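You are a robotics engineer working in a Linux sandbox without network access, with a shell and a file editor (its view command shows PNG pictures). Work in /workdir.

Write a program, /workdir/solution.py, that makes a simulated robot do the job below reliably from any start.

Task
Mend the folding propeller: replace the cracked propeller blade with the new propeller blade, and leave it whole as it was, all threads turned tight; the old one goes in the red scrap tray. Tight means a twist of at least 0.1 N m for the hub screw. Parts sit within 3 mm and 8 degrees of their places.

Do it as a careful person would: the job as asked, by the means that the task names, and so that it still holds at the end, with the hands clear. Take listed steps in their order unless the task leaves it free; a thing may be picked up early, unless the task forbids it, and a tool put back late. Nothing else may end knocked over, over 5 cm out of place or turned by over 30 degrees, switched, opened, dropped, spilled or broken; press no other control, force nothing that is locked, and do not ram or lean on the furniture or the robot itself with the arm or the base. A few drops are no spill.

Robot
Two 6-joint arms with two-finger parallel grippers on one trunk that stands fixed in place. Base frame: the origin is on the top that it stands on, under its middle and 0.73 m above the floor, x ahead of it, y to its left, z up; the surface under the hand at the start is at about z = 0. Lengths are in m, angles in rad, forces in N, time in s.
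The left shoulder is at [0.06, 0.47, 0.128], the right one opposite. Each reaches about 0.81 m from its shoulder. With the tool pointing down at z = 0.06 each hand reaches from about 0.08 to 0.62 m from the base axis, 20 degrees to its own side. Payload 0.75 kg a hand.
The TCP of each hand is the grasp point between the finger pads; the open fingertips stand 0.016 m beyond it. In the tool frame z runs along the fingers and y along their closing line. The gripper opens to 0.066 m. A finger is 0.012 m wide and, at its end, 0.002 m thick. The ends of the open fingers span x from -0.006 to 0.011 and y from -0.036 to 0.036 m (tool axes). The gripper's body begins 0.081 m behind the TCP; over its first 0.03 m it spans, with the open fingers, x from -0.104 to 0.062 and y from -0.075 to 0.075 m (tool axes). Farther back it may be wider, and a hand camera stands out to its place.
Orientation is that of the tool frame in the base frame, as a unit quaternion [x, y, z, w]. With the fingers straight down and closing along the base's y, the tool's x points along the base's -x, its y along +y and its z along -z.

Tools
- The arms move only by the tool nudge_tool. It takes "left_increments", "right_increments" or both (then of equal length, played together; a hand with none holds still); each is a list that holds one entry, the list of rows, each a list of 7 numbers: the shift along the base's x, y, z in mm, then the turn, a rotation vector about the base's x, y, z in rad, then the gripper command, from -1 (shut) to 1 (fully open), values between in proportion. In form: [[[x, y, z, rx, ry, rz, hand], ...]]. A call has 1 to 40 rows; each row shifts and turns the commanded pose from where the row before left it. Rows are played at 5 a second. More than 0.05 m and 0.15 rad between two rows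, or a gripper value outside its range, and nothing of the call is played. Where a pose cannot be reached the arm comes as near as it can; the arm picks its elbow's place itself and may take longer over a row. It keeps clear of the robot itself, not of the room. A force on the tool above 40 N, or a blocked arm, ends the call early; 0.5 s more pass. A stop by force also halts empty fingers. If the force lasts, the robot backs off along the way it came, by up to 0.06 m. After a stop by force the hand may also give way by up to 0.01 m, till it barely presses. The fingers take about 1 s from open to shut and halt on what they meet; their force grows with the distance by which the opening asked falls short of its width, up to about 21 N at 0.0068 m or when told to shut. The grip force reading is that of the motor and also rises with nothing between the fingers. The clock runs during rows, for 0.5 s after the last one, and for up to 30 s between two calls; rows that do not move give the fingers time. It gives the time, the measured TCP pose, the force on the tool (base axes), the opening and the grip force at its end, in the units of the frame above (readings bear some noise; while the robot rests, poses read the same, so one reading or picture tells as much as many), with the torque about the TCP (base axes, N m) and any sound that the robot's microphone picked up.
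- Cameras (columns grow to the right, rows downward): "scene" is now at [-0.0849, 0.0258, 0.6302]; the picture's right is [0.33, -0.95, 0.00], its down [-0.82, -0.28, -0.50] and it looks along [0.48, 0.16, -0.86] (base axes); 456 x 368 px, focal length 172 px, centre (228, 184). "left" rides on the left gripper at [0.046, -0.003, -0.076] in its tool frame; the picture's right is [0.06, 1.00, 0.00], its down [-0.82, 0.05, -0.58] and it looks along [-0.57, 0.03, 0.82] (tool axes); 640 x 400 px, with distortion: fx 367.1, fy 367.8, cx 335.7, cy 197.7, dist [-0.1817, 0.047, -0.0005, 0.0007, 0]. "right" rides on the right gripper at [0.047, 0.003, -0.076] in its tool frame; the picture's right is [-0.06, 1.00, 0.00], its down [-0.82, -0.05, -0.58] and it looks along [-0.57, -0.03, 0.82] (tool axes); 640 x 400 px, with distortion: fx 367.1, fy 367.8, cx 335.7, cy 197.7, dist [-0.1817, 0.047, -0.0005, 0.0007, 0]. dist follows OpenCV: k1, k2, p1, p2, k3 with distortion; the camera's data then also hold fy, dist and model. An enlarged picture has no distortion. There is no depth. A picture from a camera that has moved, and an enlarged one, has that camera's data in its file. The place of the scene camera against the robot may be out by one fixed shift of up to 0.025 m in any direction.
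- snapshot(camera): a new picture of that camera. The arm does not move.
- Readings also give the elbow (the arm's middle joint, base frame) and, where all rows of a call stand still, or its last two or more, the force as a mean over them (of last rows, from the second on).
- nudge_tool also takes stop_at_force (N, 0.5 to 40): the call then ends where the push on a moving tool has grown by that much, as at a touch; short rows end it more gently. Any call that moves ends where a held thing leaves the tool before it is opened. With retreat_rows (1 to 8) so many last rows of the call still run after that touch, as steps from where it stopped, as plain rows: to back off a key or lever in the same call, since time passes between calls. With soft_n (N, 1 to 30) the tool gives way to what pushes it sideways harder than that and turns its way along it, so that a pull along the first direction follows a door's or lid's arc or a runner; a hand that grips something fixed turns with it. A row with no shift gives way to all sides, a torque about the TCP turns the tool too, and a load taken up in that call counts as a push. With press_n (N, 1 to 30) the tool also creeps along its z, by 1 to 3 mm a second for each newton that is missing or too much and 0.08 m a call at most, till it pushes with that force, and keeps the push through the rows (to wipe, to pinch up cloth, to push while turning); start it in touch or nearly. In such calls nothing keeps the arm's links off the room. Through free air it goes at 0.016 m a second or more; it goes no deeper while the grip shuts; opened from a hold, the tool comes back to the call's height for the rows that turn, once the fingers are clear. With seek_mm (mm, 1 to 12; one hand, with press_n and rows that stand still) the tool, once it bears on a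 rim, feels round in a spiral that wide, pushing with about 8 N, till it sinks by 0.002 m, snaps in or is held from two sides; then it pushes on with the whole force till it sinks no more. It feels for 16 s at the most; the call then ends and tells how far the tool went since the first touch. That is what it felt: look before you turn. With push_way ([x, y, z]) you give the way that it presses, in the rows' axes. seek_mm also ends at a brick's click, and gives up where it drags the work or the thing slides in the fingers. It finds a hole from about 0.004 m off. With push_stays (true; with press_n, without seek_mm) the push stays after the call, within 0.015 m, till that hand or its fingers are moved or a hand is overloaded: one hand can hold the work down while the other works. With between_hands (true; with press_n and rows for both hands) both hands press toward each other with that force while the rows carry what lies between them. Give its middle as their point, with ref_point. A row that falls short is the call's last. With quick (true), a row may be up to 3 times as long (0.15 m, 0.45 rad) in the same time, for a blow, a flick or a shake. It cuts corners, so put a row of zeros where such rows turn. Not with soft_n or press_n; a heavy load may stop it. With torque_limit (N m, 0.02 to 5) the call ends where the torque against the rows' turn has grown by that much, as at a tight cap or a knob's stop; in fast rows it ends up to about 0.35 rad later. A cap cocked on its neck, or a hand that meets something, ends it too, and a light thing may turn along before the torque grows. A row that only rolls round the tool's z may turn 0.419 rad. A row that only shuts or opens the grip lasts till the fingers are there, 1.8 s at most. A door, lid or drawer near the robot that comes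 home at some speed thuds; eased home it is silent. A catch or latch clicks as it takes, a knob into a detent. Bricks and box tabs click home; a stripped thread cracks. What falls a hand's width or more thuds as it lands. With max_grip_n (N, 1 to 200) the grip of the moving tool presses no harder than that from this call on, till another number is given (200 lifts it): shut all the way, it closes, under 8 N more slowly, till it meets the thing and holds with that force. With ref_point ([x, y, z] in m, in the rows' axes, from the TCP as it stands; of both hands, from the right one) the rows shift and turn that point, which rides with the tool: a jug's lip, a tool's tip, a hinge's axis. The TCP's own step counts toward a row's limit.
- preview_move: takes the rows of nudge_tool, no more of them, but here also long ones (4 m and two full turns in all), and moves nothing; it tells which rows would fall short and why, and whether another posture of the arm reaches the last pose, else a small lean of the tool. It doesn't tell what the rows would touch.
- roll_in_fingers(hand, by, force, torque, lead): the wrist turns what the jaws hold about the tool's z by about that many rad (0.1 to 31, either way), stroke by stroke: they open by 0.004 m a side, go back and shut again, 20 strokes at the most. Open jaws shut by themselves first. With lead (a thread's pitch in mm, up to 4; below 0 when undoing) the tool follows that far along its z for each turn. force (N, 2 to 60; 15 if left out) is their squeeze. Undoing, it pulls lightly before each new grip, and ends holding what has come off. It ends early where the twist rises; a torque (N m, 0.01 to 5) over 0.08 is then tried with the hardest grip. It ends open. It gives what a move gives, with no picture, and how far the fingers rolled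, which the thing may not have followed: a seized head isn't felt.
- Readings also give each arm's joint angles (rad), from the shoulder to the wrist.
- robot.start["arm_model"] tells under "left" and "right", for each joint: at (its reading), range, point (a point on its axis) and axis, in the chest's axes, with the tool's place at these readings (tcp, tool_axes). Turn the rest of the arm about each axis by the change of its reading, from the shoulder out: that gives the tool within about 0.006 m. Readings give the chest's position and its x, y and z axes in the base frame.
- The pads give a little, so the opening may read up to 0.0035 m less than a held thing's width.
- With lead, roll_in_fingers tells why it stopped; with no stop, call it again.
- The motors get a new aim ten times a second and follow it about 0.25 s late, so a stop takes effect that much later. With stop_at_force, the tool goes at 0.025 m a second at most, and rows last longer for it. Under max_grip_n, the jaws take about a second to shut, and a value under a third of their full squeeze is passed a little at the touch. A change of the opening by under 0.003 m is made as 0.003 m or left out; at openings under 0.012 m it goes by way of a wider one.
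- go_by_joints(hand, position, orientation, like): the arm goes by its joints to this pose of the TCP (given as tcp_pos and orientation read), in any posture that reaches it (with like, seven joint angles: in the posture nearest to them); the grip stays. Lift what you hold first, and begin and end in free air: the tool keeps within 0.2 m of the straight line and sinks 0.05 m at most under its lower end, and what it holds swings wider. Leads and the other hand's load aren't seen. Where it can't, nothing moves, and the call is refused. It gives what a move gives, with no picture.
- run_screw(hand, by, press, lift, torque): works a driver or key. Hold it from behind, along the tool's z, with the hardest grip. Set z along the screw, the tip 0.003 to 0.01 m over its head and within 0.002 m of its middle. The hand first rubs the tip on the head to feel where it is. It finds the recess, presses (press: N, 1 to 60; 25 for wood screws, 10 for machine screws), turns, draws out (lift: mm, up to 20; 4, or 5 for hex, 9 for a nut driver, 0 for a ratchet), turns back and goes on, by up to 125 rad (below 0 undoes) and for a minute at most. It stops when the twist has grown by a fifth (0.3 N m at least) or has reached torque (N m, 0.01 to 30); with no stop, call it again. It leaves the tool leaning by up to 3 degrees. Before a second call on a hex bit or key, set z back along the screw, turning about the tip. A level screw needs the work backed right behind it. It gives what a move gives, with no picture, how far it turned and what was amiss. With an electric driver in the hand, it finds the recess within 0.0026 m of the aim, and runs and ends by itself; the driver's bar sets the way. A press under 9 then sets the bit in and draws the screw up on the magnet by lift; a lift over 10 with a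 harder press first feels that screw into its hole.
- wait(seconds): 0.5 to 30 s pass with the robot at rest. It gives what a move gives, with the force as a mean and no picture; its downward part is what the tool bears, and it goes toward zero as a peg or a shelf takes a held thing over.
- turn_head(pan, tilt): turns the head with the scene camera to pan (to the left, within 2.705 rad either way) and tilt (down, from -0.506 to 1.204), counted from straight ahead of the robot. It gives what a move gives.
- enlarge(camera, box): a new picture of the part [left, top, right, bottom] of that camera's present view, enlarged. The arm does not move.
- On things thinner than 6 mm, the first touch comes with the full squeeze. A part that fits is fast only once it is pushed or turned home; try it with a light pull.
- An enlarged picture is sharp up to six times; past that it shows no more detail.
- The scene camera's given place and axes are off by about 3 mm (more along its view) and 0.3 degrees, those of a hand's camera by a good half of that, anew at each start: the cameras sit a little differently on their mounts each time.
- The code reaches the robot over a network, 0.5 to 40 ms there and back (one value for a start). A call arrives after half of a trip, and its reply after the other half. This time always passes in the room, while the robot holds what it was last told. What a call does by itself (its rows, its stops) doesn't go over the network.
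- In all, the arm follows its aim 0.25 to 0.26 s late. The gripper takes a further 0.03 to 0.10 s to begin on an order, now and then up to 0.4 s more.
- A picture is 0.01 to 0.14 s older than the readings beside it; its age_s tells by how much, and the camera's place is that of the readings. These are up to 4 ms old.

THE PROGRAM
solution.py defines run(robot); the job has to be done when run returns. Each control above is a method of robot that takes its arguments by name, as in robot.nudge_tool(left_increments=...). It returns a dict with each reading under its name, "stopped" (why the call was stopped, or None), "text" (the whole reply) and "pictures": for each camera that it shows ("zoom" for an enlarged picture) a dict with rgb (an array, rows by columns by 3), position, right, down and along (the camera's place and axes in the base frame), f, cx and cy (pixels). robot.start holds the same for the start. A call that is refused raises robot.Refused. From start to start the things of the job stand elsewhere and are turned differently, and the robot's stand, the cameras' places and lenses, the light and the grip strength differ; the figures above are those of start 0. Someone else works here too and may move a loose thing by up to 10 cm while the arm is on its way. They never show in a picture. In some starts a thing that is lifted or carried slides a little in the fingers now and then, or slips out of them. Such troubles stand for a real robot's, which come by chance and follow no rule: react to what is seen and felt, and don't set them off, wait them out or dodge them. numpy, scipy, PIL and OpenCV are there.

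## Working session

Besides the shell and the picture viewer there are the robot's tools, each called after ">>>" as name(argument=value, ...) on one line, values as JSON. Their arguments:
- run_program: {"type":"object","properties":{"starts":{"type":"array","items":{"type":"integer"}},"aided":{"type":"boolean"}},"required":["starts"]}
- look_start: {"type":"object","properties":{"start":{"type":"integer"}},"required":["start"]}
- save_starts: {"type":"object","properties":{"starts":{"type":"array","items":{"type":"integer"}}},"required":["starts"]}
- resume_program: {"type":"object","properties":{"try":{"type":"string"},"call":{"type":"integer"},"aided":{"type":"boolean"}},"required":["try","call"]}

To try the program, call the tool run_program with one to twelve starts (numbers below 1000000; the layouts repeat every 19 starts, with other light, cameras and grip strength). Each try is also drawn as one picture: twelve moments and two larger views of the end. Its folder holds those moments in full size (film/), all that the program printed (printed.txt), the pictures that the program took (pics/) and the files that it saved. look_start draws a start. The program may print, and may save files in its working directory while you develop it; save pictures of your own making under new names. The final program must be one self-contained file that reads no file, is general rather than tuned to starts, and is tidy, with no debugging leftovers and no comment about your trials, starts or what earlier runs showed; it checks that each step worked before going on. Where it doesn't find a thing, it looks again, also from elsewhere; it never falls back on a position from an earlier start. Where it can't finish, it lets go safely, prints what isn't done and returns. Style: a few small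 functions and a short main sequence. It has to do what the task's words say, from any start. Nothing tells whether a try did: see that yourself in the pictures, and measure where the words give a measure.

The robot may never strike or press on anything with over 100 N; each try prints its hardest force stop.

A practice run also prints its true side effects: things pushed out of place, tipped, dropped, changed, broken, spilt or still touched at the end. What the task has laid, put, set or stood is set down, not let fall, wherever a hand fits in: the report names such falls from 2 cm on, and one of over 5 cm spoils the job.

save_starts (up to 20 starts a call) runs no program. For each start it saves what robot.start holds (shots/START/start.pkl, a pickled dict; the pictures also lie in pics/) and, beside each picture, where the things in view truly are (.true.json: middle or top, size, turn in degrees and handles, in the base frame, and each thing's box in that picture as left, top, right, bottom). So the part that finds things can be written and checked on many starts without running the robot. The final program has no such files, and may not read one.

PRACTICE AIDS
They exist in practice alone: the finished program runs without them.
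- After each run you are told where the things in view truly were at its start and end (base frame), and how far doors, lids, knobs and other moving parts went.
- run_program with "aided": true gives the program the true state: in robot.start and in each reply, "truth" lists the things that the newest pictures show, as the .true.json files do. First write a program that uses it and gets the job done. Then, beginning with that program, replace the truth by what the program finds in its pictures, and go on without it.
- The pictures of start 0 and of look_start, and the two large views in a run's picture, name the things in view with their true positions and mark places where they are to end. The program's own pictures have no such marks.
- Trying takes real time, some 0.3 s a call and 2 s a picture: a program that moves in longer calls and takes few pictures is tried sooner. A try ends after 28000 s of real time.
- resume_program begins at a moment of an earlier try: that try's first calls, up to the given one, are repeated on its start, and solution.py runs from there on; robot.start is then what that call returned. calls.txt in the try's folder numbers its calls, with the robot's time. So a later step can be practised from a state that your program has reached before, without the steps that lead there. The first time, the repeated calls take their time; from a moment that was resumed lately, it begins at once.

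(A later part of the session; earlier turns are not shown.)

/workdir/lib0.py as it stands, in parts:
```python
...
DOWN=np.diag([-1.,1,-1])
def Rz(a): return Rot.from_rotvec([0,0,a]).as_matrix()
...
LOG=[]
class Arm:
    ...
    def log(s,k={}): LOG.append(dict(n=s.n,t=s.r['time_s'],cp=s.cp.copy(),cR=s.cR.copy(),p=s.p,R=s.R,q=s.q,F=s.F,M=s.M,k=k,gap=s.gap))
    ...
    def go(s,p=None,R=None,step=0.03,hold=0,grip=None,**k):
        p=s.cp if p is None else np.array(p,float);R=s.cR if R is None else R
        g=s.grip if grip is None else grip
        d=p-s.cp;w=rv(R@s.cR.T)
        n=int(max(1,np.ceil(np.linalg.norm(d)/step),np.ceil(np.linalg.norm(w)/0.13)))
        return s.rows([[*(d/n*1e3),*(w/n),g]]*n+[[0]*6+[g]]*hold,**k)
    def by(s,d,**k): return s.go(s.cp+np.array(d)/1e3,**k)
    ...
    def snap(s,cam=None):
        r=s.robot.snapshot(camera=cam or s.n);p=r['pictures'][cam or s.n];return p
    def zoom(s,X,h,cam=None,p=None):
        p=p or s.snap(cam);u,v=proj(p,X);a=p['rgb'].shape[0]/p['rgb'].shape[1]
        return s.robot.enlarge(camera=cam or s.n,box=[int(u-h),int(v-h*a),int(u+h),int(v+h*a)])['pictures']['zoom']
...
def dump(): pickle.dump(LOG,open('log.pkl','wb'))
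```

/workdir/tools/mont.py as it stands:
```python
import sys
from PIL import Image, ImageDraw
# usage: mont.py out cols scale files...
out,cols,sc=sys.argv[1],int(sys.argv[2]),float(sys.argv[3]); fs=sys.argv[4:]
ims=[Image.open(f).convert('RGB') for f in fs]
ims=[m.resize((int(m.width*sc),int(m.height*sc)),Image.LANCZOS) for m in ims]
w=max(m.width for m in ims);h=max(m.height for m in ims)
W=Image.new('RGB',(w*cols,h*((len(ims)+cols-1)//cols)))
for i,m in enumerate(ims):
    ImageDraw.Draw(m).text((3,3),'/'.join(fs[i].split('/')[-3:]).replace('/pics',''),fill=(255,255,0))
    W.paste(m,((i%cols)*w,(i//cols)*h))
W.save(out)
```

```bash
cd /workdir; ls runs/005_start0; cat > tools/kin.py <<'EOF'
import numpy as np,pickle
from scipy.spatial.transform import Rotation as Rot
np.set_printoptions(precision=4,suppress=True,linewidth=190)
def RV(v): return Rot.from_rotvec(v).as_matrix()
def rv(R): return Rot.from_matrix(R).as_rotvec()
J=[0,1,3,4,5,6]
class Kin:
    def __init__(s,start,n):
        m=start['arm_model'][n];s.at=np.array(m['at'])[J];s.pt=np.array(m['point'])[J]+[0,0,0.128];s.ax=np.array(m['axis'])[J]
        s.ax/=np.linalg.norm(s.ax,axis=1)[:,None]
        s.tcp=np.array(m['tcp'])+[0,0,0.128];s.R=Rot.from_matrix(np.array(m['tool_axes']).T).as_matrix()
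    def fk(s,q):
        R=np.eye(3);t=np.zeros(3);A=[];P=[]
        for i in range(6):
            A.append(R@s.ax[i]);P.append(R@s.pt[i]+t)
            Ri=RV(s.ax[i]*(q[i]-s.at[i]));t=t+R@(s.pt[i]-Ri@s.pt[i]);R=R@Ri
        p=R@s.tcp+t;A=np.array(A);P=np.array(P)
        return p,R@s.R,np.vstack([np.cross(A,p-P).T,A.T])
    def ik(s,p,R,q):
        q=np.array(q,float)
        for i in range(30):
            a,B,Jm=s.fk(q);e=np.r_[p-a,rv(R@B.T)]
            q+=np.linalg.solve(Jm.T@Jm+1e-6*np.eye(6),Jm.T@e)
        return q
EOF
python3 - <<'EOF'
import sys;sys.path.insert(0,'tools')
from kin import *
st=pickle.load(open('shots/0/start.pkl','rb'));K=Kin(st,'right')
L=pickle.load(open('runs/005_start0/log.pkl','rb'))
prev=None;pq=None
for l in L[1:]:
    q=l['q'][J];p,R,Jm=K.fk(q);qc=K.ik(l['cp'],l['cR'],q)
    tau=Jm.T@np.r_[l['F'],l['M']]
    if prev is not None and 'wait' in l['k'] and np.abs(q-pq).max()<0.0015: continue
    print('w' if 'wait' in l['k'] else ' ',np.round((l['cp']-(prev if prev is not None else l['cp']))*1e3,1),'e',np.round((l['p']-l['cp'])*1e3,1),'dq',np.round((q-qc)*1e3).astype(int),'mv',np.round((q-(pq if pq is not None else q))*1e3).astype(int),'tau',np.round(tau,1)[:5])
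    prev=l['cp'];pq=q
print(np.round((p-l['p'])*1e3,1),q)
EOF
```

```text
calls.txt
film
film.png
log.pkl
pics
printed.txt
solution.py
  [0. 0. 0.] e [-1.6 -3.   5.6] dq [  2 -18  10  -4   2  -4] mv [0 0 0 0 0 0] tau [ 0.2 -1.7 -0.8  0.2  0.4]
w [0. 0. 0.] e [-1.5 -2.2  4.7] dq [  2 -16  12  -4  -2  -4] mv [ 0  2  2  0 -4  0] tau [ 0.2 -1.4 -1.3  0.  -0.1]
  [ 0.  0. -2.] e [-1.  -2.   4.3] dq [  2 -15   9  -4  -2  -4] mv [ 0  1  5  0 -7  0] tau [ 0.3 -2.  -2.3  0.1 -0.8]
w [0. 0. 0.] e [-1.1 -2.2  3.1] dq [  2 -15  13  -4  -3  -2] mv [ 0  0  4  0 -1  2] tau [-0.2 -1.8 -2.1 -0.1 -0.7]
  [ 0.  0. -2.] e [-1.  -2.1  4.9] dq [  2 -14   6  -4   2  -2] mv [ 0  0  1  0 -2  0] tau [-0.4 -1.  -0.4 -0.2  0.5]
  [0. 0. 2.] e [-1.1 -2.1  2.2] dq [  2 -15  14  -4  -5  -2] mv [0 0 0 0 0 0] tau [-0.1  0.8  3.1 -0.1  2.3]
w [0. 0. 0.] e [-1.1 -2.1  2.2] dq [  2 -13  14  -4  -5  -2] mv [0 2 0 0 0 0] tau [0.1 1.  3.2 0.  2.2]
  [0. 0. 2.] e [-1.3 -2.4  0.6] dq [  2 -13  19  -4  -7  -2] mv [ 0  0 -3  0  5  0] tau [0.3 2.  5.2 0.1 3.4]
  [0. 2. 0.] e [-0.4 -2.8  1.2] dq [ -1 -14  18  -4  -7  -2] mv [  0   7 -14   0   5   2] tau [0.2 2.2 5.6 0.  3.7]
w [0. 0. 0.] e [-0.3 -2.6  1.3] dq [ -1 -12  18  -4  -7  -2] mv [0 2 0 0 0 0] tau [0.1 1.8 4.9 0.  3.3]
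  [0. 2. 0.] e [ 0.2 -3.6  0.5] dq [ -3 -15  24  -4 -10  -2] mv [ 0  5 -7  0  2  2] tau [-0.5  2.2  5.1 -0.2  3.3]
  [ 0. -2.  0.] e [ 0.2 -1.4  0.6] dq [-1 -7  9 -4 -5  0] mv [ 0  0 -2  0  0  0] tau [0.2 0.  1.4 0.  1.1]
  [ 0. -2.  0.] e [ 0.1  0.4 -1. ] dq [ 2  1  1 -4  0  2] mv [0 0 5 0 0 0] tau [-0.3 -2.  -3.7 -0.1 -2.1]
w [0. 0. 0.] e [-0.2 -0.1 -1.5] dq [ 2  1  3 -4  0  2] mv [0 0 2 0 0 0] tau [-0.  -2.  -3.9 -0.  -2.3]
  [2. 0. 0.] e [-2.  -0.3 -1.6] dq [ 5 -4 12 -4 -5  4] mv [ 0  0  2  0 -2 -2] tau [ 1.1 -0.1  0.1  0.4  0.3]
  [2. 0. 0.] e [-2.8 -1.  -1.5] dq [ 5 -9 20 -4 -8  3] mv [-4  0  0  0  0 -4] tau [-0.2  1.2  3.  -0.1  2.1]
  [-2.  0.  0.] e [-0.7 -0.9 -1.4] dq [ 1 -4 10 -4 -5  0] mv [ 0  0 -2  0  0  0] tau [ 0.1  0.3 -0.1  0.  -0.3]
  [-2.  0.  0.] e [ 1.3 -0.9 -1.4] dq [-2  1  3 -4 -2 -4] mv [0 0 0 0 0 0] tau [-0.2  0.1 -0.7 -0.1 -0.7]
  [ 0.  0. -4.] e [ 1.4 -0.8 -0.6] dq [-2  2 -2 -4  4 -4] mv [ 0  0 11  0 -8  0] tau [-0.1 -1.9 -3.7 -0.1 -2.1]
w [0. 0. 0.] e [ 1.4 -0.8 -0.8] dq [-2  2 -2 -4  2 -4] mv [ 0  0  0  0 -2  0] tau [-0.3 -1.4 -3.4 -0.1 -2.1]
  [ 0.  0. -4.] e [ 0.7 -0.5 -3.1] dq [ 0  6  2 -4  0 -2] mv [  2   2  20   0 -16   2] tau [-0.  -1.5 -4.3 -0.1 -2.8]
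w [0. 0. 0.] e [ 0.6 -0.5 -3.2] dq [ 0  4  4 -4  0 -2] mv [ 0 -2  2  0  0  0] tau [-0.3 -1.4 -4.2 -0.2 -2.9]
  [0. 0. 4.] e [ 0.  -1.6 -6.2] dq [ 0  2 17 -4 -7 -2] mv [ 0  0 -3  0  7  0] tau [0.2 2.5 3.2 0.1 1.3]
w [0. 0. 0.] e [-0.1 -1.5 -5.8] dq [ 0  2 17 -4 -5 -2] mv [0 0 0 0 2 0] tau [-0.4  2.3  2.9 -0.2  1.1]
  [0. 0. 4.] e [ 0.  -1.7 -4.8] dq [ 0  1 15 -4 -5 -2] mv [  0   0 -18   0  14   0] tau [0.1 2.5 3.7 0.  1.7]
  [0. 4. 0.] e [-0.2 -2.9  1. ] dq [ -2 -13  19  -4  -6  -2] mv [  3   2 -22   0   9   4] tau [-0.   2.2  5.3  0.   3.5]
  [0. 4. 0.] e [-1.3 -2.6  0.3] dq [  0 -15  24  -4 -11   1] mv [  6  14 -21   0   6   7] tau [-0.4  2.   5.2 -0.1  3.6]
  [ 0. -4.  0.] e [-1.4  1.  -0.8] dq [ 4  1  1 -4  0  5] mv [0 0 3 0 0 0] tau [ 0.3 -1.7 -3.5  0.1 -2.2]
w [0. 0. 0.] e [-1.6  0.5 -1.9] dq [ 4  1  5 -4 -1  5] mv [ 0  0  4  0 -1  0] tau [ 0.  -1.8 -3.8  0.  -2.3]
  [ 0. -4.  0.] e [-1.6  2.1 -9. ] dq [ 7 17  3 -4  0  5] mv [-2  0 24  0 -9 -4] tau [-0.1 -1.2 -5.6 -0.1 -4.3]
w [0. 0. 0.] e [-1.1  1.6 -9.2] dq [ 5 17  3 -4 -2  5] mv [-2  0  0  0 -2  0] tau [ 0.2 -1.3 -5.4  0.  -4. ]
  [4. 0. 0.] e [-2.4 -0.  -9.2] dq [ 7  7 20 -4 -8  5] mv [-5  0  2  0  0 -7] tau [ 0.4  1.3  0.2  0.2 -0.6]
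w [0. 0. 0.] e [-2.4 -0.  -8.9] dq [ 7  5 20 -4 -8  5] mv [ 0 -2  0  0  0  0] tau [-0.4  1.5  0.3 -0.1 -0.6]
  [4. 0. 0.] e [-2.4 -0.9 -4.8] dq [  5  -4  23  -4 -10   3] mv [ -9   0 -12   0   4  -9] tau [-0.3  2.4  4.  -0.1  2.2]
  [-4.  0.  0.] e [ 1.4 -1.  -5.3] dq [-2  5  9 -4 -4 -2] mv [0 0 1 0 0 2] tau [ 0.1 -1.2 -4.5  0.  -3.2]
w [0. 0. 0.] e [ 0.6 -0.8 -5.7] dq [ 0  5 11 -4 -4 -2] mv [2 0 2 0 0 0] tau [-0.2 -1.4 -4.3 -0.1 -3. ]
  [-4.  0.  0.] e [ 0.8 -0.  -8.9] dq [ 0 15  5 -4 -2 -2] mv [ 7  0  9  0 -4  7] tau [-0.2 -1.1 -5.7 -0.1 -4.4]
w [0. 0. 0.] e [ 0.7 -0.1 -8.8] dq [ 0 15  7 -4 -2 -2] mv [0 0 2 0 0 0] tau [-0.2 -1.1 -5.4 -0.1 -4.2]
  [ 0.  0. -8.] e [ 0.8  0.3 -8.3] dq [ 0 18 -1 -4  2 -2] mv [  0   0  24   0 -24   0] tau [-0.2 -1.  -5.4 -0.1 -4.1]
w [0. 0. 0.] e [ 0.8  0.3 -8.3] dq [ 0 16  1 -4  0 -2] mv [ 0 -2  2  0 -2  0] tau [ 0.3 -0.9 -5.3  0.1 -4.1]
  [ 0.  0. -8.] e [ 0.9  0.3 -8.5] dq [ 0 18 -1 -4  2 -2] mv [  0   0  28   0 -26   0] tau [ 0.  -1.2 -5.9 -0.  -4.4]
w [0. 0. 0.] e [ 0.8  0.2 -8.6] dq [ 0 16  2 -4  0 -2] mv [ 0 -2  3  0 -2  0] tau [ 0.1 -0.6 -5.6  0.  -4.5]
  [0. 0. 8.] e [ -0.1  -1.6 -13.4] dq [ 0 14 22 -4 -9 -2] mv [  0   0 -10   0  19   0] tau [-0.2  3.1  1.4 -0.1 -0.7]
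w [0. 0. 0.] e [  0.   -1.5 -12.7] dq [ 0 14 20 -4 -9 -2] mv [ 0  0 -2  0  0  0] tau [-0.   2.1  0.6 -0.  -0.8]
  [0. 0. 8.] e [ -0.3  -1.7 -12. ] dq [  0  10  24  -4 -10  -2] mv [  0  -1 -28   0  27   0] tau [0.  2.8 2.  0.  0. ]
w [0. 0. 0.] e [ 0.1 -1.1 -9.8] dq [ 0 10 19 -4 -7  0] mv [ 0  0 -5  0  3  2] tau [-0.1  2.9  2.4 -0.   0.3]
  [0. 8. 0.] e [-1.  -2.6  0.3] dq [  0 -14  22  -4  -9   1] mv [  9   8 -49   0  19   9] tau [-0.6  2.2  5.5 -0.3  3.7]
w [0. 0. 0.] e [-1.  -2.4  0.5] dq [  0 -14  20  -4  -9   1] mv [ 0  0 -2  0  0  0] tau [0.1 2.2 5.1 0.1 3.4]
  [0. 8. 0.] e [-0.5 -3.1  0.9] dq [ -1 -16  25  -4 -11   0] mv [  7  32 -52   0  21   7] tau [-0.2  2.3  5.2 -0.   3.5]
w [0. 0. 0.] e [-0.4 -3.   1. ] dq [ -1 -16  23  -4  -9   0] mv [ 0  0 -2  0  2  0] tau [-0.3  1.9  5.  -0.1  3.6]
  [ 0. -8.  0.] e [-2.1  1.8 -9.6] dq [ 7 16  6 -4 -2  8] mv [  0  -2  40   0 -16   0] tau [-0.1 -1.  -5.7 -0.  -4.7]
w [0. 0. 0.] e [-2.1  1.5 -9.3] dq [ 7 14  8 -4 -2  8] mv [ 0 -2  2  0  0  0] tau [ 0.3 -1.2 -5.6  0.1 -4.5]
  [ 0. -8.  0.] e [-1.2  1.4 -8.4] dq [ 5 15  3 -4  0  5] mv [-11 -31  47   0 -19 -11] tau [ 0.3 -1.  -5.5  0.1 -4.3]
w [0. 0. 0.] e [-1.3  1.2 -8.7] dq [ 5 15  5 -4 -2  5] mv [ 0  0  2  0 -2  0] tau [ 0.1 -0.9 -5.3  0.  -4.2]
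  [8. 0. 0.] e [-2.  -1.5 -4.1] dq [  3  -6  23  -4 -10   3] mv [-16  -2 -12   0   4 -16] tau [0.2 2.1 3.7 0.1 2.1]
w [0. 0. 0.] e [-1.8 -1.6 -3.4] dq [ 3 -6 21 -4 -8  3] mv [ 0  0 -2  0  2  0] tau [-0.   2.5  4.1 -0.   2.1]
  [8. 0. 0.] e [-3.  -2.1  0.5] dq [  4 -17  26  -4 -11   5] mv [-12   9 -28   0  10 -12] tau [0.4 2.3 5.3 0.2 3.6]
w [0. 0. 0.] e [-2.8 -2.   0.7] dq [  4 -17  24  -4 -11   5] mv [ 0  0 -2  0  0  0] tau [0.1 2.1 5.2 0.  3.5]
  [-8.  0.  0.] e [ 1.2 -0.4 -1.2] dq [-2  5 -4 -3  4 -2] mv [7 2 5 1 2 7] tau [-0.1 -2.  -4.  -0.1 -2.4]
w [0. 0. 0.] e [ 1.3 -0.6 -2.2] dq [-2  5  0 -3  2 -2] mv [ 0  0  4  0 -2  0] tau [-0.4 -1.2 -3.6 -0.2 -2.5]
  [-8.  0.  0.] e [ 1.2  1.4 -9.2] dq [ 0 22 -2 -3  2 -2] mv [ 16  -2  28   0 -12  14] tau [-0.  -1.  -5.7 -0.  -4.5]
w [0. 0. 0.] e [ 1.1  1.4 -9.1] dq [ 0 20 -2 -3  2 -2] mv [ 0 -2  0  0  0  0] tau [-0.2 -1.2 -5.4 -0.1 -4.1]
  [  0.   0. -20.] e [ 0.7  0.3 -8.7] dq [ 0 16  0 -3  2 -2] mv [  0  -9  78   0 -70   0] tau [ 0.2 -0.5 -5.2  0.1 -4.2]
w [0. 0. 0.] e [ 0.5 -0.  -8.6] dq [ 0 15  4 -3  0 -2] mv [ 0 -1  4  0 -2  0] tau [ 0.1 -1.  -5.3  0.  -4. ]
  [  0.   0. -20.] e [ 1.   0.3 -6.4] dq [ 0 15 -4 -3  3 -2] mv [  0   0  59   0 -64   0] tau [ 0.2 -0.8 -4.9  0.1 -3.6]
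w [0. 0. 0.] e [ 0.9  0.2 -6.7] dq [ 0 15 -2 -3  1 -2] mv [ 0  0  2  0 -2  0] tau [-0.1 -1.1 -4.6 -0.  -3.1]
  [ 0.  0. 20.] e [  0.   -1.  -11.2] dq [ 0 13 14 -3 -7 -2] mv [  0  -2 -51   0  59   0] tau [ 0.4  3.5  2.4  0.2 -0. ]
w [0. 0. 0.] e [ -0.1  -1.1 -10.7] dq [ 0 13 14 -3 -5 -2] mv [0 0 0 0 2 0] tau [-0.1  2.9  2.  -0.  -0. ]
  [ 0.  0. 20.] e [-0.1 -1.  -9.9] dq [  2   6  24  -3 -12   0] mv [  2  -2 -66   0  63   2] tau [-0.   2.5  2.7 -0.   0.8]
w [0. 0. 0.] e [ 0.  -0.8 -7.8] dq [ 2  6 17 -3 -7  0] mv [ 0  0 -7  0  5  0] tau [-0.2  3.2  3.4 -0.1  1.1]
  [ 0. 20.  0.] e [-2.2 -2.  -1.4] dq [  4 -17  34  -3 -18   1] mv [  22   61 -122    0   45   21] tau [0.1 1.8 4.8 0.1 3.5]
w [0. 0. 0.] e [-1.9 -1.2 -1.1] dq [  4 -13  25  -3 -14   1] mv [ 0  4 -9  0  4  0] tau [-0.3  2.5  5.5 -0.1  3.8]
  [ 0. 20.  0.] e [-1.9 -2.3 -1.4] dq [  3 -22  45  -3 -21  -1] mv [  18   94 -160    0   70   17] tau [0.2 3.2 5.8 0.1 4.4]
w [0. 0. 0.] e [-1.7 -1.9 -0.9] dq [  3 -20  39  -3 -21  -1] mv [ 0  2 -6  0  0  0] tau [-0.3  2.7  5.6 -0.1  4.4]
  [  0. -20.   0.] e [ -0.8   2.5 -10.2] dq [ 6 20  1 -4 -2  6] mv [-16 -63 142  -1 -58 -12] tau [-0.6 -1.5 -5.6 -0.2 -4.6]
w [0. 0. 0.] e [ -1.2   2.  -10.7] dq [ 6 18  4 -4 -4  6] mv [ 0 -2  3  0 -2  0] tau [-0.1 -1.4 -5.7 -0.  -4.7]
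  [  0. -20.   0.] e [-0.2  1.5 -7.7] dq [ 3 17  0 -4  2  5] mv [-23 -85 135   0 -50 -21] tau [ 0.2 -1.6 -5.5  0.1 -4. ]
w [0. 0. 0.] e [-0.4  1.2 -8.6] dq [ 3 17  3 -4  0  5] mv [ 0  0  3  0 -2  0] tau [ 0.2 -0.7 -5.3  0.1 -4.3]
  [20.  0.  0.] e [-1.8 -2.1  0.5] dq [  3 -15  22  -4  -9   5] mv [-34  17 -61   0  23 -35] tau [0.2 2.1 5.3 0.1 3.8]
w [0. 0. 0.] e [-1.6 -1.9  0.7] dq [  3 -13  18  -4  -8   5] mv [ 0  2 -4  0  1  0] tau [-0.1  2.2  5.2 -0.   3.5]
  [20.  0.  0.] e [-2.2 -2.3  0.5] dq [  3 -18  30  -4 -13   5] mv [-34  51 -83   0  34 -33] tau [-0.4  2.6  5.3 -0.2  3.7]
w [0. 0. 0.] e [-2.  -2.   0.7] dq [  3 -17  26  -3 -12   5] mv [ 0  1 -4  1  1  0] tau [ 0.   2.2  5.  -0.   3.6]
  [-20.   0.   0.] e [  0.5   0.7 -10. ] dq [ 1 17  5 -3 -4 -3] mv [ 32 -22  74   0 -31  25] tau [-0.4 -1.2 -5.8 -0.2 -4.7]
w [0. 0. 0.] e [  0.3   0.5 -10.2] dq [ 1 15  8 -3 -4 -3] mv [ 0 -2  3  0  0  0] tau [ 0.  -1.4 -5.7 -0.  -4.5]
  [-20.   0.   0.] e [ 2.   0.2 -8.7] dq [-2 18  0 -3  0 -5] mv [ 31 -46  72   0 -28  33] tau [ 0.7 -0.9 -5.5  0.3 -4.4]
w [0. 0. 0.] e [ 1.7 -0.1 -9.3] dq [-2 17  3 -3 -2 -4] mv [ 0 -1  3  0 -2  1] tau [-0.1 -1.3 -5.5 -0.  -4.2]
  [  0.   0. -20.] e [ 1.  -0.3 -8. ] dq [ 0 15  2 -3  0 -2] mv [  2  -7  75   0 -68   2] tau [-0.1 -1.  -5.6 -0.1 -4.2]
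  [0. 0. 0.] e [ 0.9 -0.5 -8.1] dq [ 0 15  4 -3 -2 -2] mv [ 0  0  2  0 -2  0] tau [ 0.2 -0.7 -4.7  0.1 -3.6]
  [  0.   0. -20.] e [ 0.5 -1.  -7.7] dq [ 0 13  5 -3  1 -2] mv [  0  -2  68   0 -64   0] tau [-0.1 -0.9 -5.4 -0.  -4. ]
  [0. 0. 0.] e [ 0.3 -1.1 -7.6] dq [ 0 13  5 -3  1  0] mv [0 0 0 0 0 2] tau [ 0.  -1.1 -5.2 -0.  -3.7]
  [ 0.  0. 20.] e [  0.   -1.5 -10.6] dq [ 0  9 20 -3 -9  0] mv [  0  -4 -52   0  57   0] tau [-0.1  2.8  2.4 -0.   0.3]
  [0. 0. 0.] e [ -0.1  -1.6 -10. ] dq [ 0  9 18 -3 -9  0] mv [ 0  0 -2  0  0  0] tau [ 0.3  2.5  1.8  0.1 -0. ]
  [ 0.  0. 20.] e [-0.2 -1.8 -7.4] dq [ 0  3 22 -3 -9  0] mv [  0  -1 -72   0  70   0] tau [-0.3  3.   3.3 -0.1  1. ]
  [0. 0. 0.] e [-0.2 -1.7 -6.9] dq [ 0  3 21 -3 -9  0] mv [ 0  0 -1  0  0  0] tau [-0.1  2.7  2.7 -0.   0.8]
  [ 0. 20.  0.] e [ 0.3 -2.9 -0.6] dq [ -1 -15  27  -3 -12  -1] mv [  19   66 -133    0   53   19] tau [0.1 2.5 5.4 0.  3.7]
  [0. 0. 0.] e [-0.2 -2.4 -0.6] dq [ -1 -13  25  -3 -12  -1] mv [ 0  2 -2  0  0  0] tau [-0.5  1.6  4.  -0.1  2.9]
  [ 0. 20.  0.] e [ 0.7 -2.2 -0.4] dq [ -2 -13  25  -3 -14  -2] mv [  18  103 -180    0   75   18] tau [-0.8  3.1  5.7 -0.3  4.4]
  [0. 0. 0.] e [ 0.7 -2.  -0.2] dq [ -1 -13  24  -3 -13  -2] mv [ 1  0 -1  0  1  0] tau [-0.8  1.7  4.8 -0.3  4.3]
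  [  0. -20.   0.] e [ -1.5   1.5 -10.3] dq [ 6 16  6 -4 -4  4] mv [-12 -74 162  -1 -68 -13] tau [ 0.3 -1.6 -6.1  0.1 -5.1]
  [0. 0. 0.] e [ -1.6   1.2 -10.2] dq [ 6 16  8 -4 -4  4] mv [0 0 2 0 0 0] tau [-0.1 -1.5 -5.9 -0.  -5. ]
  [  0. -20.   0.] e [-1.2  1.9 -8.8] dq [ 5 18  0 -4  2  5] mv [-21 -82 131   0 -50 -19] tau [-0.2 -0.6 -5.5 -0.1 -4.5]
  [0. 0. 0.] e [-1.2  1.7 -8.7] dq [ 5 17  1 -4  0  5] mv [ 0 -1  1  0 -2  0] tau [ 0.6 -0.8 -5.   0.3 -4. ]
  [20.  0.  0.] e [-2.9 -1.1 -0.6] dq [  4 -13  24  -4 -11   5] mv [-35  19 -57   0  21 -35] tau [0.5 2.2 5.  0.2 3.4]
  [0. 0. 0.] e [-2.7 -1.  -0.5] dq [  4 -13  24  -4 -11   5] mv [0 0 0 0 0 0] tau [0.2 1.4 4.1 0.1 3.1]
  [20.  0.  0.] e [-2.5 -0.6 -0.4] dq [  5 -13  23  -3 -12   3] mv [-33  56 -96   1  38 -35] tau [-0.1  2.   5.2 -0.1  3.9]
  [0. 0. 0.] e [-2.3 -0.5 -0.3] dq [  5 -11  21  -3 -12   3] mv [ 0  2 -2  0  0  0] tau [-0.1  2.2  5.1 -0.1  3.8]
  [-20.   0.   0.] e [ 1.  -0.2 -8.8] dq [-1 15  6 -3 -2 -2] mv [ 28 -30  80   0 -29  28] tau [-0.3 -1.3 -5.7 -0.2 -4.6]
  [0. 0. 0.] e [ 0.9 -0.3 -8.6] dq [-1 13  8 -3 -2 -2] mv [ 0 -2  2  0  0  0] tau [ 0.3 -1.3 -5.6  0.1 -4.5]
  [-20.   0.   0.] e [ 1.6  0.1 -8.8] dq [ 0 17  3 -3  0 -2] mv [ 35 -45  75   0 -30  35] tau [ 0.2 -1.2 -5.6  0.1 -4.4]
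  [0. 0. 0.] e [ 1.5 -0.  -8.6] dq [ 0 15  5 -3  0 -2] mv [ 0 -2  2  0  0  0] tau [-0.  -1.  -5.2 -0.  -4. ]
  [ 0.   0.  -0.5] e [ 1.1 -0.6 -9. ] dq [ 0 15  8 -3 -2 -2] mv [ 0  0  5  0 -3  0] tau [-0.3 -0.6 -5.4 -0.1 -4.4]
  [ 0.   0.  -0.5] e [ 0.7 -0.1 -8.7] dq [ 0 13  6 -3 -2  0] mv [ 0 -2  0  0 -2  2] tau [-0.3 -1.5 -5.8 -0.1 -4.3]
  [ 0.   0.  -0.5] e [ 0.6 -0.2 -8.1] dq [ 0 13  6 -3 -2  0] mv [ 0  0  2  0 -2  0] tau [-0.1 -1.2 -4.6 -0.  -3.4]
  [ 0.   0.  -0.5] e [ 0.6 -0.2 -7.5] dq [ 0 13  4 -3  0  0] mv [0 0 0 0 0 0] tau [ 0.  -0.6 -4.3 -0.  -3.5]
  [ 0.   0.  -0.5] e [ 0.5  0.3 -7.6] dq [ 0 14  4 -3  0  0] mv [ 0  0  2  0 -2  0] tau [-0.2 -1.6 -5.7 -0.1 -4.1]
  [ 0.   0.  -0.5] e [ 0.4  0.2 -7.1] dq [ 2 14  2 -3  1  0] mv [2 0 0 0 0 0] tau [ 0.1 -1.6 -5.3  0.1 -3.8]
  [ 0.   0.  -0.5] e [ 0.5  0.3 -6.5] dq [ 2 12  0 -3  2  0] mv [ 0 -2  0  0 -1  0] tau [-0.3 -0.9 -4.8 -0.1 -3.7]
  [ 0.   0.  -0.5] e [ 0.6  0.2 -6.7] dq [ 2 12  1 -3  0  0] mv [ 0  0  3  0 -4  0] tau [ 0.5 -1.4 -5.   0.2 -3.6]
  [ 0.   0.  -0.5] e [ 0.5  0.1 -6.2] dq [ 2 12  1 -3  2  0] mv [0 0 2 0 0 0] tau [-0.2 -0.9 -4.9 -0.1 -3.7]
  [ 0.   0.  -0.5] e [ 0.7  0.1 -6.7] dq [ 2 13  1 -3  1  0] mv [ 0  0  2  0 -3  0] tau [-0.4 -0.5 -4.7 -0.2 -3.8]
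  [ 0.   0.  -0.5] e [ 0.5 -0.3 -8.7] dq [ 2 13  7 -3 -4  0] mv [ 0  0  8  0 -6  0] tau [-0.4 -1.2 -5.5 -0.2 -4.1]
  [ 0.   0.  -0.5] e [ 0.5 -0.3 -8.2] dq [ 2 13  7 -3 -2  0] mv [0 0 2 0 0 0] tau [ 0.3 -0.9 -5.2  0.2 -4. ]
  [ 0.   0.  -0.5] e [ 0.5 -0.2 -7.7] dq [ 2 12  5 -3 -1  0] mv [ 0 -1  0  0 -1  0] tau [-0.1 -1.2 -5.3 -0.  -4. ]
  [ 0.   0.  -0.5] e [ 0.5 -0.3 -7.2] dq [ 2 12  3 -3  1  0] mv [0 0 0 0 0 0] tau [ 0.2 -1.  -4.9  0.1 -3.7]
  [ 0.   0.  -0.5] e [ 0.3 -0.1 -7.2] dq [ 2 13  4 -3 -2  0] mv [ 0  0  3  0 -4  0] tau [-0.1 -1.2 -5.2 -0.  -3.8]
  [ 0.   0.  -0.5] e [ 0.4 -0.  -7. ] dq [ 2 13  4 -3 -2  0] mv [ 0  0  2  0 -2  0] tau [ 0.2 -1.4 -5.3  0.1 -3.8]
  [ 0.   0.  -0.5] e [ 0.4 -0.  -6.4] dq [ 2 13  2 -3  0  0] mv [0 0 0 0 0 0] tau [-0.1  0.2 -2.4 -0.  -2.2]
  [ 0.   0.  -0.5] e [ 0.4  0.2 -6.6] dq [ 2 11  4 -3 -1  0] mv [ 0 -2  4  0 -3  0] tau [-0.1 -1.2 -5.2 -0.  -3.8]
  [ 0.   0.  -0.5] e [ 0.3  0.2 -6.1] dq [ 2 11  2 -3  1  0] mv [0 0 0 0 0 0] tau [ 0.  -1.1 -4.9 -0.  -3.6]
  [ 0.   0.  -0.5] e [ 0.3  0.1 -5.6] dq [ 2 11  0 -3  2  0] mv [0 0 0 0 0 0] tau [-0.8 -0.9 -4.6 -0.3 -3.5]
  [ 0.   0.  -0.5] e [ 0.3  0.1 -5.1] dq [ 2 11 -1 -3  4  0] mv [0 0 1 0 0 0] tau [-0.  -0.3 -3.1  0.  -2.4]
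  [ 0.   0.  -0.5] e [ 0.5  0.5 -4.6] dq [ 2 12 -2 -3  2  0] mv [ 0  0  0  0 -4  0] tau [-0.2 -1.4 -4.4 -0.1 -3. ]
  [ 0.   0.  -0.5] e [ 0.4  0.3 -5.3] dq [ 2 12  0 -3  3  0] mv [ 0  0  4  0 -1  0] tau [ 0.1 -1.5 -5.   0.  -3.5]
  [ 0.   0.  -0.5] e [ 0.3  0.2 -5.3] dq [ 2 10  0 -3  2  0] mv [ 0 -2  2  0 -2  0] tau [-0.  -1.2 -4.8  0.  -3.4]
  [ 0.   0.  -0.5] e [ 0.2 -0.1 -6.2] dq [ 2 10  3 -3  0  0] mv [ 0  0  5  0 -4  0] tau [-0.  -1.1 -5.  -0.  -3.6]
  [ 0.   0.  -0.5] e [ 0.1 -0.2 -5.7] dq [ 2 10  3 -3  2  0] mv [0 0 2 0 0 0] tau [-0.  -1.3 -4.8 -0.  -3.4]
  [ 0.   0.  -0.5] e [ 0.1 -0.2 -5.2] dq [ 2 10  1 -3  3  0] mv [ 0  0  0  0 -1  0] tau [ 0.1 -1.  -4.1  0.1 -2.8]
  [ 0.   0.  -0.5] e [ 0.1 -0.2 -4.6] dq [ 2 10 -1 -3  4  0] mv [0 0 0 0 0 0] tau [ 0.  -0.8 -3.9  0.  -2.9]
  [ 0.   0.  -0.5] e [ 0.2  0.1 -4.6] dq [ 2 10 -2 -3  2  0] mv [ 0  0  1  0 -4  0] tau [ 0.  -1.8 -4.9  0.1 -3.1]
  [ 0.   0.  -0.5] e [-0.1 -0.1 -5.6] dq [ 2 11  3 -3  2  0] mv [ 0  0  6  0 -2  0] tau [-0.3 -1.3 -5.  -0.1 -3.5]
  [0.  0.  0.5] e [-0.2 -0.1 -6.1] dq [ 2  8  4 -3 -1  0] mv [ 0 -2  0  0 -1  0] tau [-0.  -0.9 -4.4 -0.  -3.2]
  [0.  0.  0.5] e [-0.2 -0.2 -6.6] dq [ 2  8  7 -3 -3  0] mv [0 0 1 0 0 0] tau [ 0.   0.1 -2.3  0.  -2.2]
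  [0.  0.  0.5] e [-0.2 -0.2 -6.9] dq [ 2  8  9 -3 -4  0] mv [0 0 0 0 0 0] tau [ 0.3  0.3 -1.9  0.1 -1.9]
  [0.  0.  0.5] e [-0.2 -0.2 -7.3] dq [ 2  8 11 -3 -6  0] mv [0 0 0 0 0 0] tau [ 0.2  0.8 -1.6  0.1 -1.9]
  [0.  0.  0.5] e [-0.2 -0.3 -7.7] dq [ 2  8 13 -3 -8  0] mv [0 0 0 0 0 0] tau [-0.2  1.3  0.  -0.1 -0.9]
  [0.  0.  0.5] e [-0.4 -1.4 -7.9] dq [ 2  7 15 -3 -5  0] mv [ 0 -1  0  0  5  0] tau [ 0.3  2.2  1.5  0.1 -0.1]
  [0.  0.  0.5] e [-0.3 -1.3 -8.1] dq [ 2  7 16 -3 -6  0] mv [ 0  0 -1  0  0  0] tau [ 0.1  2.3  1.6  0.1 -0.1]
  [0.  0.  0.5] e [-0.3 -1.3 -8.4] dq [ 2  7 18 -3 -8  0] mv [0 0 0 0 0 0] tau [-0.   2.2  1.3  0.  -0.2]
  [0.  0.  0.5] e [-0.6 -1.2 -7.8] dq [ 2  6 15 -3 -7  0] mv [ 0  0 -4  0  3  0] tau [-0.1  2.5  3.1 -0.   1.2]
  [0.  0.  0.5] e [-0.6 -1.1 -8.1] dq [ 2  6 17 -3 -9  0] mv [0 0 0 0 0 0] tau [-0.4  2.5  2.2 -0.2  0.4]
  [0.  0.  0.5] e [-0.8 -1.4 -8.3] dq [ 2  6 19 -3 -8  0] mv [0 0 0 0 2 0] tau [-0.2  2.8  2.2 -0.1  0.1]
  [0.  0.  0.5] e [-0.8 -1.5 -8. ] dq [ 2  6 18 -3 -6  0] mv [ 0  0 -3  0  4  0] tau [-0.3  2.8  2.9 -0.1  0.8]
  [0.  0.  0.5] e [-0.6 -1.4 -6.9] dq [ 2  4 16 -3 -7  0] mv [ 0 -2 -4  0  1  0] tau [0.3 2.8 3.2 0.1 1.1]
  [0.  0.  0.5] e [-0.6 -1.3 -7.2] dq [ 2  4 16 -3 -7  0] mv [ 0  0 -2  0  2  0] tau [-0.7  2.4  1.8 -0.3  0.1]
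  [0.  0.  0.5] e [-0.7 -1.5 -7.4] dq [ 2  4 18 -3 -9  0] mv [0 0 0 0 0 0] tau [0.2 2.6 2.6 0.1 0.7]
  [0.  0.  0.5] e [-0.6 -1.1 -6.8] dq [ 2  3 17 -3 -6  0] mv [ 0  0 -3  0  4  0] tau [-0.4  2.4  2.6 -0.1  0.7]
  [0.  0.  0.5] e [-0.6 -1.1 -7.1] dq [ 2  3 19 -3 -8  0] mv [0 0 0 0 0 0] tau [-0.2  2.1  2.1 -0.1  0.5]
  [0.  0.  0.5] e [-0.8 -1.3 -7.3] dq [ 2  3 19 -3 -9  0] mv [ 0  0 -2  0  1  0] tau [-0.1  2.8  3.1 -0.   1. ]
  [0.  0.  0.5] e [-0.6 -1.1 -6.5] dq [ 2  3 18 -3 -9  0] mv [ 0  0 -3  0  2  0] tau [-0.2  2.8  3.4 -0.1  1.2]
  [0.  0.  0.5] e [-0.6 -1.  -6.8] dq [  2   3  20  -3 -10   0] mv [0 0 0 0 0 0] tau [-0.3  2.2  2.2 -0.1  0.6]
  [0.  0.  0.5] e [-0.9 -1.6 -6.1] dq [ 2  2 18 -3 -7  0] mv [ 0  0 -4  0  5  0] tau [-0.4  2.9  3.4 -0.2  1.2]
  [0.  0.  0.5] e [-0.9 -1.5 -6.4] dq [ 2  2 20 -3 -9  0] mv [0 0 0 0 0 0] tau [0.2 2.4 3.  0.1 1.1]
  [0.  0.  0.5] e [-0.9 -1.5 -6.6] dq [  2   0  20  -3 -11   0] mv [ 0 -2 -2  0  0  0] tau [-0.4  2.5  2.9 -0.2  1.1]
  [0.  0.  0.5] e [-0.8 -1.5 -6. ] dq [ 2  0 19 -3 -9  0] mv [ 0  0 -3  0  4  0] tau [-0.4  3.1  3.9 -0.2  1.6]
  [0.  0.  0.5] e [-0.8 -1.5 -6.2] dq [  2   0  21  -3 -10   0] mv [0 0 0 0 0 0] tau [-0.3  2.4  3.5 -0.1  1.6]
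  [0.  0.  0.5] e [-0.7 -1.4 -5.4] dq [ 2 -1 19 -3 -9  0] mv [ 0  0 -4  0  3  0] tau [-0.4  2.2  3.6 -0.1  1.9]
  [0.  0.  0.5] e [-0.7 -1.5 -5.7] dq [ 2 -1 20 -3 -9  0] mv [ 0  0 -1  0  2  0] tau [0.1 2.5 2.6 0.1 0.8]
  [0.  0.  0.5] e [-1.1 -1.7 -5.6] dq [ 2 -1 20 -3 -7  0] mv [ 0  0 -2  0  4  0] tau [0.4 3.1 3.7 0.2 1.4]
  [0.  0.  0.5] e [-0.7 -1.5 -4.6] dq [ 2 -1 17 -3 -6  0] mv [ 0  0 -5  0  3  0] tau [0.5 2.3 3.5 0.2 1.7]
  [0.  0.  0.5] e [-0.7 -1.4 -4.9] dq [ 2 -1 19 -3 -7  0] mv [0 0 0 0 0 0] tau [0.3 2.8 3.8 0.1 1.7]
[-0.4 -0.1 -0. ] [ 1.044  0.464  1.023 -0.002  1.665  1.042]
```

```bash
cd /workdir; cat > tools/vis.py <<'EOF'
import numpy as np,json,cv2,pickle,glob
from scipy.spatial.transform import Rotation as Rot
from scipy.optimize import least_squares
np.set_printoptions(precision=4,suppress=True,linewidth=190)
def RV(v): return Rot.from_rotvec(v).as_matrix()
def rv(R): return Rot.from_matrix(R).as_rotvec()
def load(f):
    p=json.load(open(f.replace('.png','.json')))
    for k in ('position','right','down','along','dist'):
        if k in p: p[k]=np.array(p[k],float)
    p['rgb']=cv2.imread(f)[:,:,::-1].copy();return p
def axes(p): return Rot.from_matrix(np.array([p['right'],p['down'],p['along']]).T).as_matrix()
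def proj(p,X,C=None,R=None):
    C=p['position'] if C is None else C;R=axes(p) if R is None else R
    d=(np.atleast_2d(X)-C)@R;x=d[:,:2]/d[:,2:]
    if 'dist' in p:
        k1,k2,p1,p2,_=p['dist'];r2=(x*x).sum(1,keepdims=True);a,b=x[:,:1],x[:,1:]
        x=x*(1+k1*r2+k2*r2*r2)+np.hstack([2*p1*a*b+p2*(r2+2*a*a),p1*(r2+2*b*b)+2*p2*a*b])
    return x*[p['f'],p.get('fy',p['f'])]+[p['cx'],p['cy']]
def back(p,uv,z):
    x=(np.array(uv,float)-[p['cx'],p['cy']])/p['f'];d=axes(p)@np.r_[x,1]
    return p['position']+d*(z-p['position'][2])/d[2]
EOF
python3 - <<'EOF'
import sys;sys.path.insert(0,'tools')
from vis import *
p=load('runs/003_start0/pics/009_zoom.png')
f=lambda u,v:((u-592)/1.3,v/1.3)
for n,u,v,z in [('base NL top',649,316,.008),('base NR top',1159,316,.008),('boltNL',749,302,.011),('boltNR',1058,301,.011),('tipL',632,238,.067),('tipR',1176,238,.067),('cap top',904,200,.098),('hole1',861,132,.007),('hole2',899,150,.007),('c1',853,113,.007),('c2',927,147,.007),('c3',909,171,.007),('c4',835,136,.007)]:
    print(n,back(p,f(u,v),z))
h=load('runs/004_start0/pics/044_right.png')
g=lambda u,v:((u-768)/1.2,v/1.2)
c,s=np.cos(np.radians(-120)),np.sin(np.radians(-120))
B=lambda a,b:[0.43+a*c-b*s,0.017+a*s+b*c,0.007]
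X=np.array([B(.0175,0),B(-.0175,0),B(.035,-.015),B(-.035,-.015),B(-.035,.015),B(.035,.015),[.279,-.12,.011],[.279,.12,.011],[.305,0,.098],[.305,0,.080]])
U=np.array([g(1227,285),g(1281,308),g(1214,252),g(1320,301),g(1294,335),g(1189,292),g(970,49),g(1477,20),g(1229,133),g(1228,109)])
r=least_squares(lambda x:(proj(h,X,h['position']+x[:3],RV(x[3:])@axes(h))-U).ravel(),np.zeros(6))
print(r.x[:3]*1e3,np.degrees(r.x[3:]),np.round(r.fun,1))
tcp=np.array([0.3023,-0.001,0.122]);print('tcp true',h['position']+r.x[:3]+RV(r.x[3:])@(tcp-h['position']))
EOF
```

```text
base NL top [0.2857 0.1657 0.008 ]
base NR top [ 0.2859 -0.1866  0.008 ]
boltNL [0.2948 0.0972 0.011 ]
boltNR [ 0.2957 -0.1176  0.011 ]
tipL [0.3106 0.1712 0.067 ]
tipR [ 0.3109 -0.1913  0.067 ]
cap top [ 0.3197 -0.0098  0.098 ]
hole1 [0.4477 0.0224 0.007 ]
hole2 [ 0.4297 -0.0079  0.007 ]
c1 [0.4673 0.0294 0.007 ]
c2 [ 0.4327 -0.0301  0.007 ]
c3 [ 0.4093 -0.0156  0.007 ]
c4 [0.4436 0.0432 0.007 ]
[16.6235 -9.8191 23.4788] [-2.2668  6.3143 -1.588 ] [ 2.   0.1 -1.  -0.5  1.   1.3 -2.  -0.4 -3.3 -0.4  1.9 -0.  -0.4  1.1  1.6 -0.7  0.6 -4.1 -0.8  4.2]
tcp true [ 0.3101 -0.0151  0.1412]
```

```bash
cd /workdir
cat > e.py <<'EOF'
def Ry(a): return RV([0,a,0])
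def run(robot):
    L=Arm(robot,'left');R=Arm(robot,'right')
    L.go([0.25,0.28,0.25],DOWN)
    def pic(A,**k):
        A.by([0,0,0],hold=2);p=A.snap();LOG[-1]['pic']=len(LOG);return p
    for p,yaw,pit in [([0.26,0,0.2],0,0),([0.27,-0.01,0.15],0,0),([0.23,-0.08,0.15],0.5,0),([0.30,-0.06,0.16],1.57,0),([0.22,-0.02,0.12],0,-0.4),([0.33,-0.03,0.17],0,0.4),([0.2,-0.08,0.25],0,0)]:
        R.go(p,Rz(yaw)@Ry(pit)@DOWN);pic(R)
    R.go([0.25,-0.28,0.25],DOWN)
    for p,yaw,pit in [([0.26,0.02,0.2],0,0),([0.22,0.06,0.12],-0.6,-0.4),([0.23,0.07,0.08],-0.75,-0.85)]:
        L.go(p,Rz(yaw)@Ry(pit)@DOWN);q=pic(L)
    L.zoom([0.305,0,0.06],130,p=q)
    L.go([0.25,0.28,0.25],DOWN)
    robot.turn_head(pan=0,tilt=1.0)
    q=R.snap('scene')
    for y in (-0.13,0,0.13): R.zoom([0.305,y-0.01,0.04],24,'scene',q)
    dump()
EOF
cat lib0.py e.py > solution.py
```

```text
(no output)
```

>>> run_program(starts=[0])

```text
start 0: the program ran to its end; ended at 37 s after 39 calls; force stops 0; side effects: none; picture: runs/006_start0/film.png
truly, at the start (base frame, m): propeller blade middle [0.305, 0.096, 0.067], turned 90.0 degrees; propeller blade middle [0.125, 0.093, 0.005], turned -66.0 degrees; hub plate middle [0.305, 0.0, 0.08], turned -90.0 degrees; spinner cap middle [0.305, 0.0, 0.094], turned -90.0 degrees; cracked propeller blade middle [0.305, -0.096, 0.067], turned -90.0 degrees; scrap top [0.42, 0.22, 0.004], turned -90.0 degrees; red scrap tray middle [0.42, 0.22, 0.011], turned -90.0 degrees; screw block middle [0.43, 0.017, 0.004], turned -120.0 degrees; propeller leaflet middle [0.589, 0.02, 0.133], turned -89.0 degrees; cross screwdriver middle [0.115, -0.178, 0.015], turned 106.0 degrees; gimbal yoke middle [0.57, -0.33, 0.033], turned -92.0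 degrees; camera lens middle [0.41, 0.455, 0.015], turned -90.0 degrees; lens cap middle [0.225, 0.455, 0.006], turned -90.0 degrees
truly, at the end (base frame, m): propeller blade middle [0.305, 0.096, 0.067], turned 90.0 degrees; propeller blade middle [0.125, 0.093, 0.005], turned -66.0 degrees; hub plate middle [0.305, 0.0, 0.08], turned -90.0 degrees; spinner cap middle [0.305, 0.0, 0.094], turned -90.0 degrees; cracked propeller blade middle [0.305, -0.096, 0.067], turned -90.0 degrees; scrap top [0.42, 0.22, 0.004], turned -90.0 degrees; cross screwdriver middle [0.115, -0.178, 0.015], turned 106.0 degrees; lens cap middle [0.225, 0.455, 0.006], turned -90.0 degrees; red scrap tray middle [0.42, 0.22, 0.011], turned -90.0 degrees; camera lens middle [0.41, 0.455, 0.015], turned -90.0 degrees; large silver thumb nut middle [0.225, 0.53, 0.007], turned -90.0 degrees; gimbal yoke middle [0.57, -0.33, 0.033], turned -92.0 degrees; screw block middle [0.43, 0.017, 0.004], turned -120.0 degrees; survey camera middle [0.41, 0.565, 0.022], turned -90.0 degrees; pan motor middle [0.225, 0.605, 0.01], turned -90.0 degrees
```

```bash
cd /workdir; ls runs/006_start0/pics/*.png | xargs -n1 basename | tr '\n' ' '; python3 tools/mont.py /tmp/m.png 3 1 $(ls runs/006_start0/pics/*.png | tail -n +4 | grep -v scene | head -14)
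```

```text
000_left.png 000_right.png 000_scene.png 004_right.png 008_right.png 011_right.png 015_right.png 019_right.png 022_right.png 026_right.png 031_left.png 034_left.png 038_left.png 039_zoom.png 042_scene.png 043_zoom.png 044_zoom.png 045_zoom.png 
```

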